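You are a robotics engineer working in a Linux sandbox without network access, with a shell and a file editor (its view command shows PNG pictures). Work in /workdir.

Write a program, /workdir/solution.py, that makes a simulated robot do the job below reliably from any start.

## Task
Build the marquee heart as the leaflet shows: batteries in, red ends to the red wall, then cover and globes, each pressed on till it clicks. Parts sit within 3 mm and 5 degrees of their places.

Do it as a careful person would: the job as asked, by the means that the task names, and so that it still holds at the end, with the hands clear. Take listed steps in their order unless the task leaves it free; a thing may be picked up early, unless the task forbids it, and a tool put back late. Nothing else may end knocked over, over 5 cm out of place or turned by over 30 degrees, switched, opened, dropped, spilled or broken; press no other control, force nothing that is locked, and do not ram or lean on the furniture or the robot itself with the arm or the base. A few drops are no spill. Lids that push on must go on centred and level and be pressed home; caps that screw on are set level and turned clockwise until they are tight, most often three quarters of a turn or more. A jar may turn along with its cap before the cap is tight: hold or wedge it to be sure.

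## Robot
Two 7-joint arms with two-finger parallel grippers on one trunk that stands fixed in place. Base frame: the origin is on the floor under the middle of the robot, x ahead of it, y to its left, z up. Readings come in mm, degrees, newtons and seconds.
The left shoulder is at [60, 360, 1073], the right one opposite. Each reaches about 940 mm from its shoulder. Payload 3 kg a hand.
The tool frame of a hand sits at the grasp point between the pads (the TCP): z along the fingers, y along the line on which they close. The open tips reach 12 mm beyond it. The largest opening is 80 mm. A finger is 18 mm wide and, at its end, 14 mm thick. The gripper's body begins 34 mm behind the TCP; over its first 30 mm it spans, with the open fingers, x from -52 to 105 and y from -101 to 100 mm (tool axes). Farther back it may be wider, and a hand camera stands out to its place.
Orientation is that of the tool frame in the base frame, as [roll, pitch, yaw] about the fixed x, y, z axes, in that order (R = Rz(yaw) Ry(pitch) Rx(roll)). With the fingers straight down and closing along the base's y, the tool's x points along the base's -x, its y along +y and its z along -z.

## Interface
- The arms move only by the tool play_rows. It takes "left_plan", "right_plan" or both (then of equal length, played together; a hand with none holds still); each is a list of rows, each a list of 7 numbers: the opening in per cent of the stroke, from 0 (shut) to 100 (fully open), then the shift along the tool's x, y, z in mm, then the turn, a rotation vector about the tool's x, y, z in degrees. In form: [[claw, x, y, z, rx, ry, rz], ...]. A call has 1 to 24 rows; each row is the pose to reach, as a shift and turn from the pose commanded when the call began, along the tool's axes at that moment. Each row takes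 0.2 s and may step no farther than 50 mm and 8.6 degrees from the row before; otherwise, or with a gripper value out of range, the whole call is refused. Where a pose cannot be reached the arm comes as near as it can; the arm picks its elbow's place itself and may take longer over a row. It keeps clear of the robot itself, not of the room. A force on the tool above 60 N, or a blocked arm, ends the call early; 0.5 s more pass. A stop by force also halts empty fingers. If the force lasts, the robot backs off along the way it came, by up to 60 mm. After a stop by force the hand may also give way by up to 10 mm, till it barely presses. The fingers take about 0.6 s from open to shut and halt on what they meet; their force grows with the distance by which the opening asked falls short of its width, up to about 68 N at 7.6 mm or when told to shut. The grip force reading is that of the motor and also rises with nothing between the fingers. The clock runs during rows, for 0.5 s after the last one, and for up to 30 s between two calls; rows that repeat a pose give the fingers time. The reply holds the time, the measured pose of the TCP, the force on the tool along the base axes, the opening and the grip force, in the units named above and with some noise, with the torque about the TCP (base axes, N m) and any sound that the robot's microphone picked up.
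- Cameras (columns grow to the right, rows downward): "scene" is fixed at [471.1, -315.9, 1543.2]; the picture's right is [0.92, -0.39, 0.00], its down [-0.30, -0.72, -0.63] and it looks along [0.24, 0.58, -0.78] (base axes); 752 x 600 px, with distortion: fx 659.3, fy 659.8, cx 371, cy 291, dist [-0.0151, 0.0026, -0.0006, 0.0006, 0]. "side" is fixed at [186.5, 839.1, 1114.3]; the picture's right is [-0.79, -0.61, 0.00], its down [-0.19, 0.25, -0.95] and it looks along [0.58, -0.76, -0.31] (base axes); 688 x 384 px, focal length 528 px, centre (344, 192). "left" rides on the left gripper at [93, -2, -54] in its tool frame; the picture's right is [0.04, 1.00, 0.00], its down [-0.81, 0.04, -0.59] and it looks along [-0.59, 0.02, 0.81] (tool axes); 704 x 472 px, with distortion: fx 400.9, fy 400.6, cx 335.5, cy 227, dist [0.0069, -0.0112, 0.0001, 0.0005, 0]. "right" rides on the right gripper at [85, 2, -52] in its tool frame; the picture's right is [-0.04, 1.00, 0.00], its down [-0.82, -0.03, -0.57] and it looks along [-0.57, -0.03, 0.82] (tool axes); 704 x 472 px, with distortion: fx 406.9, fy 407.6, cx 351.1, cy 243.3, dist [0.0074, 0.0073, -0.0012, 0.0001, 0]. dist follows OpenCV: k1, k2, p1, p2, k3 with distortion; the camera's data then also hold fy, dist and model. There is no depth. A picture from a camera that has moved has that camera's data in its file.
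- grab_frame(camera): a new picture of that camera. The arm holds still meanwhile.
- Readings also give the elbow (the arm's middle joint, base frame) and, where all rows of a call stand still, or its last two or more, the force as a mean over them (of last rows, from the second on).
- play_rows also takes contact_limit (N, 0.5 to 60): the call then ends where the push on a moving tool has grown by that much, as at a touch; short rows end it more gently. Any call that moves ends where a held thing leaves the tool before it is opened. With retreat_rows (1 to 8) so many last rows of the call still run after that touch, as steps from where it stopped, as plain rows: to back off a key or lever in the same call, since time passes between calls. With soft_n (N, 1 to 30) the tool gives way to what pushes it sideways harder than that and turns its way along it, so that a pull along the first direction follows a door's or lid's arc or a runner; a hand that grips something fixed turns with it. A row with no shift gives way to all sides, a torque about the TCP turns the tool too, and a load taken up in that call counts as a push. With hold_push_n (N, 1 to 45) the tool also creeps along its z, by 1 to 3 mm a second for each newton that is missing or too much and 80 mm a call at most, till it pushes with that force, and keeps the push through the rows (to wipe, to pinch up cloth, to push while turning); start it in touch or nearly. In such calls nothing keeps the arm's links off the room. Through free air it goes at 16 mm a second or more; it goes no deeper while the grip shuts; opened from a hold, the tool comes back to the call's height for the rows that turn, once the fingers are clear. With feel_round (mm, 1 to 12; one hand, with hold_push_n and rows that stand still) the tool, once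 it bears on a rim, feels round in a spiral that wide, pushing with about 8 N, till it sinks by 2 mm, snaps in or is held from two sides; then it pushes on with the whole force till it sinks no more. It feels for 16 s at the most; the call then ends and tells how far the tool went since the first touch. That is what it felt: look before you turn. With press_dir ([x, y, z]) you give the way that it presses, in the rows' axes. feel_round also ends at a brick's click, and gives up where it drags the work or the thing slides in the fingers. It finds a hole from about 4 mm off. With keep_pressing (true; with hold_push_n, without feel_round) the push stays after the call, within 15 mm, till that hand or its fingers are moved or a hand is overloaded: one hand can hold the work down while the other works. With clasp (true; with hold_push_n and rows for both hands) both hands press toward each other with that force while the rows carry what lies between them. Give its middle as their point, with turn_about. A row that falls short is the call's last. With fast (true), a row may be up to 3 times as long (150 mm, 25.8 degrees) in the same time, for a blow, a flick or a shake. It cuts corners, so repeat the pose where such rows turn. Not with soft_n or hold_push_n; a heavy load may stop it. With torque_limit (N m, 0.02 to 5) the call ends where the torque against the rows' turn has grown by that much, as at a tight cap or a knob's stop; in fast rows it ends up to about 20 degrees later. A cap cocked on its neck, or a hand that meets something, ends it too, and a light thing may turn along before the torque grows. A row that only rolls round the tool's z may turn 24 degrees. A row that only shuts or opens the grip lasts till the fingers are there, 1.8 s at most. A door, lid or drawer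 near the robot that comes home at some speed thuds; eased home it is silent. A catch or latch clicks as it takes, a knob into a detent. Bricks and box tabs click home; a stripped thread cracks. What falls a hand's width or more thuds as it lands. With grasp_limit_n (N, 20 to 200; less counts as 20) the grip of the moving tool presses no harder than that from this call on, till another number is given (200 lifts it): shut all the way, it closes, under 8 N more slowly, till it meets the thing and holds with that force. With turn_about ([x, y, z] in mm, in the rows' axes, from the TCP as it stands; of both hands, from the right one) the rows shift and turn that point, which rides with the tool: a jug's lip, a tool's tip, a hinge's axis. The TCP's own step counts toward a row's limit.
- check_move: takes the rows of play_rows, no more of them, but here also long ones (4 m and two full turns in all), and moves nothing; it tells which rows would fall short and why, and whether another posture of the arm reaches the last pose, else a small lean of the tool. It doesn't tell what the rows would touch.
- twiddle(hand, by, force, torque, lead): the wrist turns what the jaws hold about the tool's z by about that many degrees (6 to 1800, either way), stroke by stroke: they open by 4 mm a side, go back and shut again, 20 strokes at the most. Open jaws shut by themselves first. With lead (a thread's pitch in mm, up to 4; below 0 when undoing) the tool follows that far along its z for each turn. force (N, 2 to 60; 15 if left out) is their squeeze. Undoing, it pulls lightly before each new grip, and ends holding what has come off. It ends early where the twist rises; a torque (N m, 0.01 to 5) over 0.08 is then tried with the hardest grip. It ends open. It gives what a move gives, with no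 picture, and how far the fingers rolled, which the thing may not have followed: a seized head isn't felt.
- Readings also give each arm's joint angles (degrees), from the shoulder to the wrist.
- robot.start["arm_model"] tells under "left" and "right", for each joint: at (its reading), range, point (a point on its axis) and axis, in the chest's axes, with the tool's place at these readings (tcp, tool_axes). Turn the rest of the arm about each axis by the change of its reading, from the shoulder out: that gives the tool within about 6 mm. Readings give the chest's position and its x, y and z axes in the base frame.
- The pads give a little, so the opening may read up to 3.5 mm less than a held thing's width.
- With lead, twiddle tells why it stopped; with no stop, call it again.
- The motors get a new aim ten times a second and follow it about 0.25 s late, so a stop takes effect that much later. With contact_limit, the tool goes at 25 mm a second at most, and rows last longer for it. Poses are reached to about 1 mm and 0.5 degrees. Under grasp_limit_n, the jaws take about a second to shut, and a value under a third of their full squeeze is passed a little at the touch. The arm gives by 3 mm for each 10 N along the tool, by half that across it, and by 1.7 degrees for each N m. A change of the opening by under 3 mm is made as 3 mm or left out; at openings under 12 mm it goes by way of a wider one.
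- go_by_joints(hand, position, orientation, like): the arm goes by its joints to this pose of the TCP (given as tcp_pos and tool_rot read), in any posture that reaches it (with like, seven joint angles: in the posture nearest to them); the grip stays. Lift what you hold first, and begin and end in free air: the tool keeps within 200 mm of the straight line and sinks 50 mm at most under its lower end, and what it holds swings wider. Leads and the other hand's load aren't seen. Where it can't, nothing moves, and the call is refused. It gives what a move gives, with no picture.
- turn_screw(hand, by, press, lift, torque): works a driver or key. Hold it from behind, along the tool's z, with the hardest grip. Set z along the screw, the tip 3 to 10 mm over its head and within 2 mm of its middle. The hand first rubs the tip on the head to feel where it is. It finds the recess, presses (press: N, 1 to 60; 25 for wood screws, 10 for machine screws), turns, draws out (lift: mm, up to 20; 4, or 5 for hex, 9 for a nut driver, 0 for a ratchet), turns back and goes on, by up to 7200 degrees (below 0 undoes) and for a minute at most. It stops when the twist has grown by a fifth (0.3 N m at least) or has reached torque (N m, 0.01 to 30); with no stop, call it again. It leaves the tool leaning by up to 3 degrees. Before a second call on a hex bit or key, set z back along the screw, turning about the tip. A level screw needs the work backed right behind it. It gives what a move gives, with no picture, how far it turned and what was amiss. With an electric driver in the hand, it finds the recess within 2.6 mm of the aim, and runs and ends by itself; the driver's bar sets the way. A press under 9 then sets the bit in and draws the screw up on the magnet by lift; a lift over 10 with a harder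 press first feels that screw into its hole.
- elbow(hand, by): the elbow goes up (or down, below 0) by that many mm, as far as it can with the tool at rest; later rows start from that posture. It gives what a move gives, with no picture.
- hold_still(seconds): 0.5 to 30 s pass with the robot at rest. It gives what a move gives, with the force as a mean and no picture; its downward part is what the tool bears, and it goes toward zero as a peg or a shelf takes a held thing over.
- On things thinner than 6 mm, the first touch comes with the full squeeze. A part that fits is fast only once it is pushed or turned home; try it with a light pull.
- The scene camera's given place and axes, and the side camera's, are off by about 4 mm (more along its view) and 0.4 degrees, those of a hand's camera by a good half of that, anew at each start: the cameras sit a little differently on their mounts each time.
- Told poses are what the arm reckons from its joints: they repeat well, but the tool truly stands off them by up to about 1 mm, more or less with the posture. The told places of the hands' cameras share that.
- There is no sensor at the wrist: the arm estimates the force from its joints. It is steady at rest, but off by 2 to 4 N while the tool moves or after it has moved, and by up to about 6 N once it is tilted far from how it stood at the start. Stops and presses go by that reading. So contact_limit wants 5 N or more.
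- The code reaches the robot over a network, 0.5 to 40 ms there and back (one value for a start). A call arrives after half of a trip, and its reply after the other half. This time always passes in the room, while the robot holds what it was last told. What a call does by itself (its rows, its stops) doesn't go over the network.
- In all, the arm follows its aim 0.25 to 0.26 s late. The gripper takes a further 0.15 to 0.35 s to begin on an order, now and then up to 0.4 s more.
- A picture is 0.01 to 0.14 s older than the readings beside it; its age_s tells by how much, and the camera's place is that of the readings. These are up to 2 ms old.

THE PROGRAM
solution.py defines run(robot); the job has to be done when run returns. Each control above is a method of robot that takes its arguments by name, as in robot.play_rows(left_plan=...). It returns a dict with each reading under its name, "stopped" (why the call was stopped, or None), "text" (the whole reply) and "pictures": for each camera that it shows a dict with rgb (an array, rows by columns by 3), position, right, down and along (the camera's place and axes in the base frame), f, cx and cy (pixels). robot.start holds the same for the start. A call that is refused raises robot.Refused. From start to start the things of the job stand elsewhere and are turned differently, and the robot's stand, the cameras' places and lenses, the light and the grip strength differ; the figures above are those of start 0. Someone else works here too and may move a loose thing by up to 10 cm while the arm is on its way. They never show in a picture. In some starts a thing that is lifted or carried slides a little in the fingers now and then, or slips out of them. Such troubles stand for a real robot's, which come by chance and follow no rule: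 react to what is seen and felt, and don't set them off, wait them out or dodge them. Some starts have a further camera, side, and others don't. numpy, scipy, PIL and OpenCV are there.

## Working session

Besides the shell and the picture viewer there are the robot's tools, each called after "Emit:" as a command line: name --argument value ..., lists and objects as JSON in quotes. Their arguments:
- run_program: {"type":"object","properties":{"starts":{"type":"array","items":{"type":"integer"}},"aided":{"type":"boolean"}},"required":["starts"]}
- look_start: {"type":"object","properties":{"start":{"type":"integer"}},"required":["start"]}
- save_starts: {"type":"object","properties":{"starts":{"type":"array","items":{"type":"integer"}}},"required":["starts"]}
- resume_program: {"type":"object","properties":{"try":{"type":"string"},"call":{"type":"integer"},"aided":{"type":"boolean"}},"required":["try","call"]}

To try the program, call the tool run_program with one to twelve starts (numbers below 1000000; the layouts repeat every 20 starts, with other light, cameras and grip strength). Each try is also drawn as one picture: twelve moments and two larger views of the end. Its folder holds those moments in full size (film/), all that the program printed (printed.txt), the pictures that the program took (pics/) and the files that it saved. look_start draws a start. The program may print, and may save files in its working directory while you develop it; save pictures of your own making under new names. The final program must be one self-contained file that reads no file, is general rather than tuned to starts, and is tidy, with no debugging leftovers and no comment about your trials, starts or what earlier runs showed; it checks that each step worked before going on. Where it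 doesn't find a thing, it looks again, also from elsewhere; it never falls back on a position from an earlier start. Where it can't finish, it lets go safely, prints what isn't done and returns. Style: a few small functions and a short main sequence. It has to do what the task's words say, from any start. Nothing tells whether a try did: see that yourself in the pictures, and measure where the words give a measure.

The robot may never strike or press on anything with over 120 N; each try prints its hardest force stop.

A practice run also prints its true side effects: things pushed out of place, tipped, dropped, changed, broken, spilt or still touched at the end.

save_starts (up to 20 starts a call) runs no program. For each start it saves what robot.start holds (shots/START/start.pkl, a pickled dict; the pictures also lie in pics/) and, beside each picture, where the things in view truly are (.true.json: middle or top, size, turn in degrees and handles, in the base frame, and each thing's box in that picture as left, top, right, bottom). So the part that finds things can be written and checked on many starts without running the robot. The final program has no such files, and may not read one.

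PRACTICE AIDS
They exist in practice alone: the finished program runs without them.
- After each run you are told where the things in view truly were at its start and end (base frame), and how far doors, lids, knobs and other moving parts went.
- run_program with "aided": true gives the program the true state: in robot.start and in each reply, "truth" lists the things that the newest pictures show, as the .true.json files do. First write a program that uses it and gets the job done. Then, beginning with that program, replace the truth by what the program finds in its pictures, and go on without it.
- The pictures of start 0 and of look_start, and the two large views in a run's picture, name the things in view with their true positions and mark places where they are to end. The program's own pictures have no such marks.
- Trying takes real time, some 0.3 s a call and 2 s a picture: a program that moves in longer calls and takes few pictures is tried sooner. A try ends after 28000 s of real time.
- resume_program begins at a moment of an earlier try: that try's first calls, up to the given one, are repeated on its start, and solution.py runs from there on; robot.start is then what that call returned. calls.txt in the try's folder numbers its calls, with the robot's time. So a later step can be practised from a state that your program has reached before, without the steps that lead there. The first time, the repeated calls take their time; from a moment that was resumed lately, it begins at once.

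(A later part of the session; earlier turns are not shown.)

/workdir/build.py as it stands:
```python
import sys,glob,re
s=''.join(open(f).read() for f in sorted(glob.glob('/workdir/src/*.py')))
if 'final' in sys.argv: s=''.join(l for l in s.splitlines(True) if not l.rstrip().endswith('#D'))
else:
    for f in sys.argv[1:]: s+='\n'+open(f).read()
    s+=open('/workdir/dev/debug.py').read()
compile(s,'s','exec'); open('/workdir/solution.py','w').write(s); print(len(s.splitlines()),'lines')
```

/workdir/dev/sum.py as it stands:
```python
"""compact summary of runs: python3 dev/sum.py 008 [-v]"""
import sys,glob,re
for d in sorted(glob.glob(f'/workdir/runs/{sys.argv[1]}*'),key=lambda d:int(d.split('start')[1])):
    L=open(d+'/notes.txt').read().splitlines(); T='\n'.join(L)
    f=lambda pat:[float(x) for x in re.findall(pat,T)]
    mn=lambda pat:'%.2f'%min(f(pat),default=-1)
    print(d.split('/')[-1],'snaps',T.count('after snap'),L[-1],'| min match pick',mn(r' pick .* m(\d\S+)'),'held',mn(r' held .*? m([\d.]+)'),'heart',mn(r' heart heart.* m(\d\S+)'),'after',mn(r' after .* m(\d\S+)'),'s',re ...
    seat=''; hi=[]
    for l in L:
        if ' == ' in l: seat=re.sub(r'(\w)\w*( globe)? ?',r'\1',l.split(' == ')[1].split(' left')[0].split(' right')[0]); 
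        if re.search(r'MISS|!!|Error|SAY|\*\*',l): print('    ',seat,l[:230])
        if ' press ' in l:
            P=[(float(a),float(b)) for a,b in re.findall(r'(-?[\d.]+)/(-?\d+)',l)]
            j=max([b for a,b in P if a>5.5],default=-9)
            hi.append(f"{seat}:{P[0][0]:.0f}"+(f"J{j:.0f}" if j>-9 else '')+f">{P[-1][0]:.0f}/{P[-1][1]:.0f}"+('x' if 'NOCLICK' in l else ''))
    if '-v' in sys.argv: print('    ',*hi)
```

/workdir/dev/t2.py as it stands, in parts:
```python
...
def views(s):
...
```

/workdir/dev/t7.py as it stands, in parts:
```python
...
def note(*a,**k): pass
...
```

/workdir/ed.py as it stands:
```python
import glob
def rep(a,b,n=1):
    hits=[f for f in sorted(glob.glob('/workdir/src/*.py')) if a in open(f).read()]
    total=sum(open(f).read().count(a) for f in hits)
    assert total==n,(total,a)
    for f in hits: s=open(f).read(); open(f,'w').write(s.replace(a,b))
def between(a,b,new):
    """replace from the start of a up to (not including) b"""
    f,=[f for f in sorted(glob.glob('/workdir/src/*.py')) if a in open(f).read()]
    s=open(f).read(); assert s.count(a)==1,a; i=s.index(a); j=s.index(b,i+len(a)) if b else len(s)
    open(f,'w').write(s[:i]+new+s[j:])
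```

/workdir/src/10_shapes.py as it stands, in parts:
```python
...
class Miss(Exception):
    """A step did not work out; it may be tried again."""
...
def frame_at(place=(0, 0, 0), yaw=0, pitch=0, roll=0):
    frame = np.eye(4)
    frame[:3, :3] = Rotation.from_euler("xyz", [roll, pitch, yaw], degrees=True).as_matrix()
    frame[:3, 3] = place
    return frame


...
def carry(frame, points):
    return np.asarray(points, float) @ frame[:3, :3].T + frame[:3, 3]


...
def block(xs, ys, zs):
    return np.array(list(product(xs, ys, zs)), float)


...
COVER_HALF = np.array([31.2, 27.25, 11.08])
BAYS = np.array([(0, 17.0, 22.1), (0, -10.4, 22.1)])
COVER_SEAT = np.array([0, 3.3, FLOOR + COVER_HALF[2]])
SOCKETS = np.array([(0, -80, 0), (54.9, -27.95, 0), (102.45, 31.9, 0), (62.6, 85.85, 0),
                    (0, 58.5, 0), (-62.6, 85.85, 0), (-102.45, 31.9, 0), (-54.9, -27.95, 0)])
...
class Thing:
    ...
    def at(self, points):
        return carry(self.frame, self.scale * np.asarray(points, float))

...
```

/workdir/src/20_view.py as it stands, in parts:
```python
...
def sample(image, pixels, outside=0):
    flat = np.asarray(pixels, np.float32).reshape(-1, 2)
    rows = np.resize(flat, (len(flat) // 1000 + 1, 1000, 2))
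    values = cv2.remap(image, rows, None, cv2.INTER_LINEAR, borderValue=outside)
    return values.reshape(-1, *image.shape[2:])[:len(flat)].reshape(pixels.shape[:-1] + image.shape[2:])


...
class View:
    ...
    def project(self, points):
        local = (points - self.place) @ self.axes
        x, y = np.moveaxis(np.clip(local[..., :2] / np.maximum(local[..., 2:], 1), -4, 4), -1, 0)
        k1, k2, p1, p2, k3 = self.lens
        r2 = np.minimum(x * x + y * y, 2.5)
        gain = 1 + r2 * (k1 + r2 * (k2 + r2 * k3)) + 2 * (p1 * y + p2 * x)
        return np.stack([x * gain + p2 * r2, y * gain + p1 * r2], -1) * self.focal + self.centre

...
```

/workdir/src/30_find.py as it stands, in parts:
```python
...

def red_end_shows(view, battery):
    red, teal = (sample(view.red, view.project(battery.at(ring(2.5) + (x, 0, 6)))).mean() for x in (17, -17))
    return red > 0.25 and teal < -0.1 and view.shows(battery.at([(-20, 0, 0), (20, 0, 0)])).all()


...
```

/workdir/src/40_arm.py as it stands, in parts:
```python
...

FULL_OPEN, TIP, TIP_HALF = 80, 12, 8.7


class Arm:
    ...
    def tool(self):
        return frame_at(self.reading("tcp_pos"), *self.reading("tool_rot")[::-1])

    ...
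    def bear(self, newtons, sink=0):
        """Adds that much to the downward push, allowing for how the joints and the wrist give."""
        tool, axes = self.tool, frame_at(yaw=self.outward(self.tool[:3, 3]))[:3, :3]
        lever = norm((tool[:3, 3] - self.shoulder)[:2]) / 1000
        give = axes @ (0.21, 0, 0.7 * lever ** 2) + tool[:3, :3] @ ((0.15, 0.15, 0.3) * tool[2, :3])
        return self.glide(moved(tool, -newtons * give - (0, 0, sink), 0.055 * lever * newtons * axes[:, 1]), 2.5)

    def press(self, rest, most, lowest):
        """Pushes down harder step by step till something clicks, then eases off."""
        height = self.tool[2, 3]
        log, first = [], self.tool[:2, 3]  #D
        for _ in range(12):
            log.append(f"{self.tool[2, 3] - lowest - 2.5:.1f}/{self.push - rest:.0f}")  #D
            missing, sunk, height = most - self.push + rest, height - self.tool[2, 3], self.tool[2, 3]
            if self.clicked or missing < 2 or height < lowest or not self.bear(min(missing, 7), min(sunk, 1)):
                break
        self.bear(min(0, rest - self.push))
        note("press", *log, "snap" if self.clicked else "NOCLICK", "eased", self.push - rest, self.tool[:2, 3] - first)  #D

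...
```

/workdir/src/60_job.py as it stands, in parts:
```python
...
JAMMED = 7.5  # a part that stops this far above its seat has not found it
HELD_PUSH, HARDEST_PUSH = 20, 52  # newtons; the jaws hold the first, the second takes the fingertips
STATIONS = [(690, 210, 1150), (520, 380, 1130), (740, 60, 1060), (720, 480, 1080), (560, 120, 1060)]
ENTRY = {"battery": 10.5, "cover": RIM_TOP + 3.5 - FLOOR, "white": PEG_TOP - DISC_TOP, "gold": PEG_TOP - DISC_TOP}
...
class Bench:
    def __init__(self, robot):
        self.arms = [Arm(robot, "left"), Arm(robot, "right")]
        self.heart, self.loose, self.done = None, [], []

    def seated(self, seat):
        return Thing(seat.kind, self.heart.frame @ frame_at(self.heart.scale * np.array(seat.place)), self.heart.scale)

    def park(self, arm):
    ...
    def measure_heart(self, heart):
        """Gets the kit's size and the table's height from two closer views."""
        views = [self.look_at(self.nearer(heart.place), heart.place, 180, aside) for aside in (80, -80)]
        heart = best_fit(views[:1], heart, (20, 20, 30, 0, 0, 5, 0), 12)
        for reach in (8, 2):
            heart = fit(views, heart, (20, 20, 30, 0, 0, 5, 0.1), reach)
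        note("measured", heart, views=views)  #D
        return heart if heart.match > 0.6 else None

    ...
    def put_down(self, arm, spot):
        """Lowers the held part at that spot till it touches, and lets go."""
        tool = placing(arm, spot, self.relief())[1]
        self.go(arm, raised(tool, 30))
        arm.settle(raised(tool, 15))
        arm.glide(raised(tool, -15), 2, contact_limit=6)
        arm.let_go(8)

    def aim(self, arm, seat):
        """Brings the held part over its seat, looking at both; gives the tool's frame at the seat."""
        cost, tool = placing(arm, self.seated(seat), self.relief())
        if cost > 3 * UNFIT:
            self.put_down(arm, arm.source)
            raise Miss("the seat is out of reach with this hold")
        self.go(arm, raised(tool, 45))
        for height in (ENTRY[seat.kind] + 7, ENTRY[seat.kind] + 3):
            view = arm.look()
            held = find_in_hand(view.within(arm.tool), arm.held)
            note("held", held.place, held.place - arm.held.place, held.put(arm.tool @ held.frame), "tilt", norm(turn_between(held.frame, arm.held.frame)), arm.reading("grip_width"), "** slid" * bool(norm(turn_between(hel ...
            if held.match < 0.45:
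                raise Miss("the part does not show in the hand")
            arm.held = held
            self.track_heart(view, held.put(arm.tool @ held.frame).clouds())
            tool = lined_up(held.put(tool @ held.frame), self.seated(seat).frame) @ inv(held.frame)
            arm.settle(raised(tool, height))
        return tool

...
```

```bash
cd /workdir && grep -n '"wood"\|"red"' src/*.py; sed -n 30,36p runs/014_start204/notes.txt | cut -c1-200; python3 dev/sum.py 014 -v | cut -c1-330
```

```text
src/20_view.py:61:                "red": red > 0.62,
src/20_view.py:64:                "wood": (red > 0.1) & (yellow > 0.17),
c79 t103 after battery[664.8 -212.7 760.2] y-54.4 m0.75 [0.58 -2.0 7.9] #21
c85 t110 press 2.1/4 snap eased 1.00 [1.10 -0.20]
c86 t111 after snap
c86 t111 == cover right 1.41 [[88.2 369.0] [68.9 544.5]] 12.0
c90 t115 near cover[486.0 -454.1 741.1] y80.6 m0.96 #22
c92 t117 pick cover[485.9 -453.8 741.4] y80.8 m0.89 -0.75 1.00 #22 #23
c98 t124 width 54.1 54.6
014_start200 snaps 11 c349 t407 end cpu 19.5 | min match pick 0.84 held 0.77 heart 0.86 after 0.77 s ['1.000']
     g2 c275 t319 held [-0.40 0.15 5.1] [-0.02 0.15 -0.06] gold[852.4 196.1 800.2] y-12.4 m0.98 up[-0.33 0.28 10.0] tilt 2.5 26.0 ** slid #46
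     b1:4>-1/8 b1:-1>-1/1 b2:3>-0/6 c:1>1/7x c:2>0/14 w1:0>0/7x w1:1>-0/13 w2:1>1/8x w2:2>0/19 w3:1>1/6x w3:1>0/18 w4:2>2/8x w4:2>1/18 g1:2>2/6x g1:2>1/12 g2:1>1/6x g2:1>-1/19 g3:2>2/7x g3:3>1/18 g4:2>2/8x g4:2>1/15
014_start201 snaps 11 c404 t479 end cpu 21.7 | min match pick 0.81 held 0.74 heart 0.83 after 0.79 s ['1.032']
     c c115 t148 !! None stopped in row 1 (left hand): it sank and bears again, or is held from two sides; the commanded pose is now the measured one
     c c115 t148 ** felt [-1.6 -2.3 2.3] 0.40 7, 42.9, -162.6]
     b1:6J7>6/7x b1:6J9>3/8 b2:4>-0/14 c:12J9>11/9x c:2>-0/19x c:10J2>-0/38 w1:1>1/6x w1:1>0/15 w2:2>2/8x w2:2>0/18 w3:2>2/8x w3:2>0/14 w4:2>2/8x w4:3>0/19 g1:1>1/7x g1:1>0/12 g2:2>2/8x g2:2>1/15 g3:1>1/8x g3:1>1/20x g3:2>0/22 g4:2>1/8x g4:3>1/21x g4:2>-0/24
014_start202 snaps 11 c487 t567 end cpu 23.9 | min match pick 0.86 held 0.75 heart 0.83 after 0.88 s ['1.027']
     b1:4>4/6x b1:4>0/9 b2:5>-1/17 c:0>0/8x c:1>0/21x c:1>-1/31 w1:2>2/8x w1:3>2/18x w1:1>-1/44 w2:3>3/7x w2:4>4/20x w2:2>-0/42 w3:2>2/8x w3:2>2/22x w3:2>-0/34 w4:2>2/7x w4:2>2/20x w4:1>-0/42 g1:2>2/6x g1:2>2/20x g1:1>-0/43 g2:2>2/8x g2:4>2/20x g2:2>1/45 g3:1>1/7x g3:1>1/20x g3:2>-0/37 g4:1>1/8x g4:2>1/21x g4:2>-0/44
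014_start203 snaps 11 c442 t530 end cpu 21.0 | min match pick 0.87 held 0.63 heart 0.89 after 0.84 s ['1.041']
     w3 c223 t270 held [0.01 0.41 6.0] [-0.11 0.41 -0.06] white[760.3 123.6 834.7] y11.6 m1.00 up[-0.35 -0.44 10.0] tilt 3.3 27.0 ** slid #36
     b1:5>5/7x b1:5>1/16 b2:4>-0/9 c:3>3/7x c:3>3/19x c:1>-1/21 w1:0>0/7x w1:0>0/20x w1:1>-0/23 w2:7J1>1/7x w2:2>0/19x w2:2>0/36 w3:10J0>3/6x w3:3>3/21x w3:2>1/30 w4:2>2/8x w4:3>2/21x w4:2>0/36 g1:1>1/-1 g1:1>1/-2 g2:6J0>0/6x g2:0>0/20x g2:2>0/37 g3:1>1/7x g3:2>1/20x g3:2>0/25 g4:3>2/8x g4:5>2/20x g4:2>1/29
014_start204 snaps 11 c466 t545 end cpu 25.0 | min match pick 0.89 held 0.62 heart 0.84 after 0.75 s ['1.002']
     g3 c420 t493 !! snap stopped in row 2 (right hand): the force on the tool passed its limit at 60 N (the readings are from after the stop); the commanded pose is now the measured one
     b1:2>0/6 b1:0>0/1 b2:2>2/4 c:14J2>1/9x c:1>0/18 w1:2>2/6x w1:2>2/20x w1:2>-0/28 w2:2>2/8x w2:3>2/21x w2:3>1/38 w3:7J1>2/12x w3:2>2/18x w3:2>1/38 w4:2>2/10x w4:3>2/20x w4:3>1/40 g1:1>1/8x g1:1>0/21x g1:3>1/37 g2:1>1/7x g2:1>1/21x g2:3>1/35 g3:2>2/8x g3:2>1/20x g3:2>1/31 g4:2>2/9x g4:2>2/18x g4:2>1/38
014_start205 snaps 11 c350 t409 end cpu 21.7 | min match pick 0.89 held 0.68 heart 0.90 after 0.60 s ['1.035']
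     g1 c253 t296 held [-0.12 -0.02 4.2] [-0.34 -0.02 -1.18] gold[677.6 -68.6 822.2] y-17.8 m0.96 up[0.44 -0.11 10.0] tilt 2.4 26.7 ** slid #43
     b1:3>0/5 b1:0>0/-0 b2:4>-1/8 c:2>2/8x c:2>2/20x c:2>0/28 w1:0>0/2 w1:0>0/-1 w2:1>1/2 w2:1>1/-2 w3:1>1/6 w3:1>1/-8 w4:2>1/7 w4:1>1/-1 g1:1>0/8 g1:0>0/-1 g2:1>1/4 g2:1>1/-1 g3:1>1/5 g3:1>1/-3 g4:7J1>-0/6 g4:-0>-0/1
014_start206 snaps 11 c476 t562 end cpu 23.4 | min match pick 0.90 held 0.78 heart 0.86 after 0.78 s ['1.020']
     g2 c361 t426 held [0.17 0.03 5.4] [-0.04 0.03 0.19] gold[841.6 -56.3 826.9] y5.4 m0.97 up[-0.36 0.48 10.0] tilt 3.7 26.4 ** slid #52
     b1:5>5/7x b1:4>2/9 b2:5>-1/16 c:2>2/8x c:2>2/21x c:1>-1/29 w1:7J1>1/8x w1:2>2/18x w1:1>-1/40 w2:2>2/6x w2:2>2/21x w2:1>-0/27 w3:2>2/8x w3:2>2/19x w3:2>-0/41 w4:2>2/7x w4:2>2/19x w4:1>-0/37 g1:2>2/8x g1:3>2/20x g1:1>-0/41 g2:2>2/7x g2:2>2/22x g2:2>-0/36 g3:2>2/9x g3:2>1/19x g3:2>-0/44 g4:2>2/9x g4:4>2/21x g4:1>-0/37
014_start207 snaps 11 c383 t455 end cpu 19.9 | min match pick 0.81 held 0.74 heart 0.84 after 0.83 s ['1.026']
     w3 c202 t246 held [0.34 -0.04 5.4] [-0.10 -0.16 -0.39] white[827.4 102.8 790.0] y39.9 m0.95 up[0.40 -0.03 10.0] tilt 2.6 27.6 ** slid #35
     b1:5>5/8x b1:5>1/8 b2:5>-1/14 c:1>1/9x c:4>-0/19 w1:1>1/8x w1:2>-0/12 w2:2>2/7x w2:2>1/19 w3:3>3/8x w3:3>2/13 w4:2>2/8x w4:3>2/20x w4:2>-0/30 g1:2>2/7x g1:2>1/20 g2:2>2/7x g2:2>2/22 g3:7J1>1/7x g3:1>-0/19 g4:2>2/6x g4:2>0/17
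014_start208 snaps 11 c420 t489 end cpu 21.7 | min match pick 0.90 held 0.73 heart 0.85 after 0.80 s ['1.042']
     b1:4>4/6x b1:4>-1/13 b2:3>-1/7 c:1>1/9x c:3>1/20x c:1>0/22 w1:7J1>-0/7x w1:0>-1/19x w1:0>-2/35 w2:1>1/8x w2:1>0/19 w3:3>3/7x w3:5>3/22x w3:2>-0/31 w4:8J0>2/8x w4:2>2/21x w4:2>0/36 g1:0>0/8x g1:1>-1/19 g2:2>2/9x g2:2>2/20x g2:2>0/24 g3:2>2/8x g3:2>1/17 g4:2>2/8x g4:2>1/20
014_start209 snaps 11 c373 t430 end cpu 21.6 | min match pick 0.76 held 0.69 heart 0.85 after 0.81 s ['1.011']
     w1 c155 t190 held [0.64 0.03 5.9] [-0.09 -0.01 -0.27] white[639.3 15.7 785.8] y34.4 m0.95 up[-0.11 -0.35 10.0] tilt 2.3 26.1 ** slid #28
     b1:4>4/8x b1:4>0/8 b2:4>0/8 c:2>1/7x c:2>1/19x c:3>1/33 w1:1>0/5 w1:0>0/2 w2:3>3/7x w2:3>2/14 w3:7J2>-0/5 w3:-0>-0/2 w4:2>1/6 w4:1>1/0 g1:2>1/6 g1:1>1/-2 g2:2>1/8 g2:1>1/-1 g3:7J0>0/6x g3:0>-1/8 g4:2>2/10 g4:2>2/-5
014_start210 snaps 11 c450 t540 end cpu 24.6 | min match pick 0.87 held 0.80 heart 0.80 after 0.88 s ['1.032']
     g2 c351 t423 held [-0.57 0.22 5.4] [-0.08 0.22 0.31] gold[842.2 -116.6 833.4] y24.8 m0.95 up[-0.74 0.45 10.0] tilt 5.1 26.8 ** slid #51
     b1:3>0/6 b1:0>0/1 b2:1>1/4 c:1>1/8x c:2>-0/22 w1:2>2/9x w1:2>2/20x w1:1>-1/30 w2:2>2/8x w2:2>2/20x w2:2>0/31 w3:2>2/8x w3:2>2/19x w3:1>-0/19 w4:2>2/8x w4:4>2/21x w4:2>-0/29 g1:2>2/7x g1:2>1/20x g1:1>-1/20 g2:2>2/9x g2:2>2/20x g2:2>0/29 g3:2>1/7x g3:2>0/18 g4:2>2/7x g4:2>2/21x g4:2>-0/29
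014_start211 snaps 11 c368 t467 end cpu 27.1 | min match pick 0.25 held 0.71 heart 0.84 after 0.73 s ['0.992']
     c c103 t136 MISS the part has moved
     b1:6J8>6/8x b1:6J6>4/20x b1:4>0/22 b2:5>-0/15 c:2>1/8x c:2>0/11 w1:0>0/7x w1:1>-1/20 w2:1>1/5 w2:1>1/-1 w3:2>2/8x w3:2>1/14 w4:2>2/9x w4:2>1/12 g1:2>2/8x g1:3>1/18 g2:2>2/7x g2:2>1/18 g3:2>2/8x g3:3>1/13 g4:0>0/3 g4:0>0/-1
```

```bash
cd /workdir && cp -r src tmp/src_run014 && python3 - <<'E'
from ed import *
# early click: still push firmly
rep('''        """Pushes down harder step by step till something clicks, then eases off."""''',
    '''        """Pushes down harder step by step till the part has clicked and bears firmly, then eases off."""''')
rep('''            missing, sunk, height = most - self.push + rest, height - self.tool[2, 3], self.tool[2, 3]
            if self.clicked or missing < 2 or height < lowest or not self.bear(min(missing, 7), min(sunk, 1)):''',
'''            missing = (FIRM_PUSH if self.clicked else most) - self.push + rest
            sunk, height = height - self.tool[2, 3], self.tool[2, 3]
            if missing < 2 or height < lowest or not self.bear(min(missing, 7), min(sunk, 1)):''')
rep('''FULL_OPEN, TIP, TIP_HALF = 80, 12, 8.7
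''','''FULL_OPEN, TIP, TIP_HALF = 80, 12, 8.7
FIRM_PUSH, HELD_PUSH, HARDEST_PUSH = 11, 20, 52  # newtons; past HELD_PUSH a part would slide in the jaws
''')
rep('''HELD_PUSH, HARDEST_PUSH = 20, 52  # newtons; the jaws hold the first, the second takes the fingertips
''','')
# unused masks
rep('''                "red": red > 0.62,
''','')
rep('''                "wood": (red > 0.1) & (yellow > 0.17),
''','')
# red wall
rep('''BAYS = np.array([(0, 17.0, 22.1), (0, -10.4, 22.1)])
''','''BAYS = np.array([(0, 17.0, 22.1), (0, -10.4, 22.1)])
BAY_WALL = block([25.8], range(-15, 22, 3), [24])
''')
rep('''def red_end_shows(view, battery):''','''def red_wall_side(views, heart):
    """The heading from the bay to its red wall, in the heart's frame."""
    walls = {yaw: heart.at(carry(frame_at(yaw=yaw), BAY_WALL)) for yaw in (0, 180)}
    return max(walls, key=lambda yaw: sum(sample(view.red, view.project(walls[yaw])).mean() for view in views))


def red_end_shows(view, battery):''')
rep('BAY_WALL = block([25.8], range(-15, 22, 3), [24])','BAY_WALL = block([25.8], range(-15, 16, 3), [24])')
rep('''        self.heart, self.loose, self.done = None, [], []
''','''        self.heart, self.red_side, self.loose, self.done = None, None, [], []
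''')
rep('''        return Thing(seat.kind, self.heart.frame @ frame_at(self.heart.scale * np.array(seat.place)), self.heart.scale)
''','''        frame = self.heart.frame @ frame_at(self.heart.scale * np.array(seat.place), self.red_side)
        return Thing(seat.kind, frame, self.heart.scale)
''')
rep('''        """Gets the kit's size and the table's height from two closer views."""''','''        """Gets the kit's size, the table's height and the red wall's side from two closer views."""''')
rep('''        note("measured", heart, views=views)  #D
''','''        self.red_side = red_wall_side(views, heart)
        note("measured", heart, "red", self.red_side, "** RED" * bool(self.red_side), views=views)  #D
''')
E
grep -n "red_side" src/*.py; ls runs/015_start208; cat runs/015_start208/printed.txt | cut -c1-400; grep -n "drop" runs/015_start208/notes.txt
```

```text
src/60_job.py:21:        self.heart, self.red_side, self.loose, self.done = None, None, [], []
src/60_job.py:24:        frame = self.heart.frame @ frame_at(self.heart.scale * np.array(seat.place), self.red_side)
src/60_job.py:53:        self.red_side = red_wall_side(views, heart)
src/60_job.py:54:        note("measured", heart, "red", self.red_side, "** RED" * bool(self.red_side), views=views)  #D
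calls.txt
film
film.png
marks.pkl
moves.txt
notes.txt
pics
printed.txt
solution.py
views.pkl
white globe 1 []
white globe 2 []
white globe 3 [('w', [785.0, -69.0, 753.0], 104)]
white globe 4 [('w', [792.0, 134.0, 763.0], 75), ('w', [785.0, -69.0, 753.0], 104)]
gold globe 1 []
gold globe 2 []
gold globe 3 [('w', [792.0, 134.0, 762.0], 76), ('w', [785.0, -69.0, 753.0], 104), ('g', [681.0, -79.0, 763.0], 75), ('g', [807.0, 164.0, 762.0], 76), ('g', [753.0, 348.0, 768.0], 158)]
gold globe 4 []
9:c39 t54 drop white globe 1 0 0 [654.0 -122.2 803.6] #12
14:c57 t72 drop white globe 2 30 0 [715.1 -130.2 834.1] #15
19:c73 t95 drop white globe 3 50 0.15 [728.8 -33.9 853.0] #18
24:c90 t113 drop white globe 4 50 0.50 [780.8 232.6 854.0] #21
29:c109 t137 drop gold globe 1 10 0.02 [660.8 -58.0 814.8] #24
34:c125 t158 drop gold globe 2 50 0 [795.1 308.4 852.9] #27
39:c142 t176 drop gold globe 3 50 0.80 [819.7 139.1 853.0] #30
44:c159 t195 drop gold globe 4 50 0.30 [721.6 280.3 852.9] #33
```

```bash
cd /workdir && grep -n "FIRM_PUSH\|red_wall_side\|does not show in the hand" src/*.py && python3 - <<'E'
from ed import *
rep('''            if held.match < 0.45:
                raise Miss("the part does not show in the hand")''','''            if held.match < 0.45:
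                self.put_down(arm, arm.source)
                raise Miss("the part does not sit right in the hand")''')
E
python3 build.py
```

```text
src/30_find.py:46:def red_wall_side(views, heart):
src/40_arm.py:4:FIRM_PUSH, HELD_PUSH, HARDEST_PUSH = 11, 20, 52  # newtons; past HELD_PUSH a part would slide in the jaws
src/40_arm.py:107:            missing = (FIRM_PUSH if self.clicked else most) - self.push + rest
src/60_job.py:53:        self.red_side = red_wall_side(views, heart)
src/60_job.py:182:                raise Miss("the part does not show in the hand")
1040 lines
```

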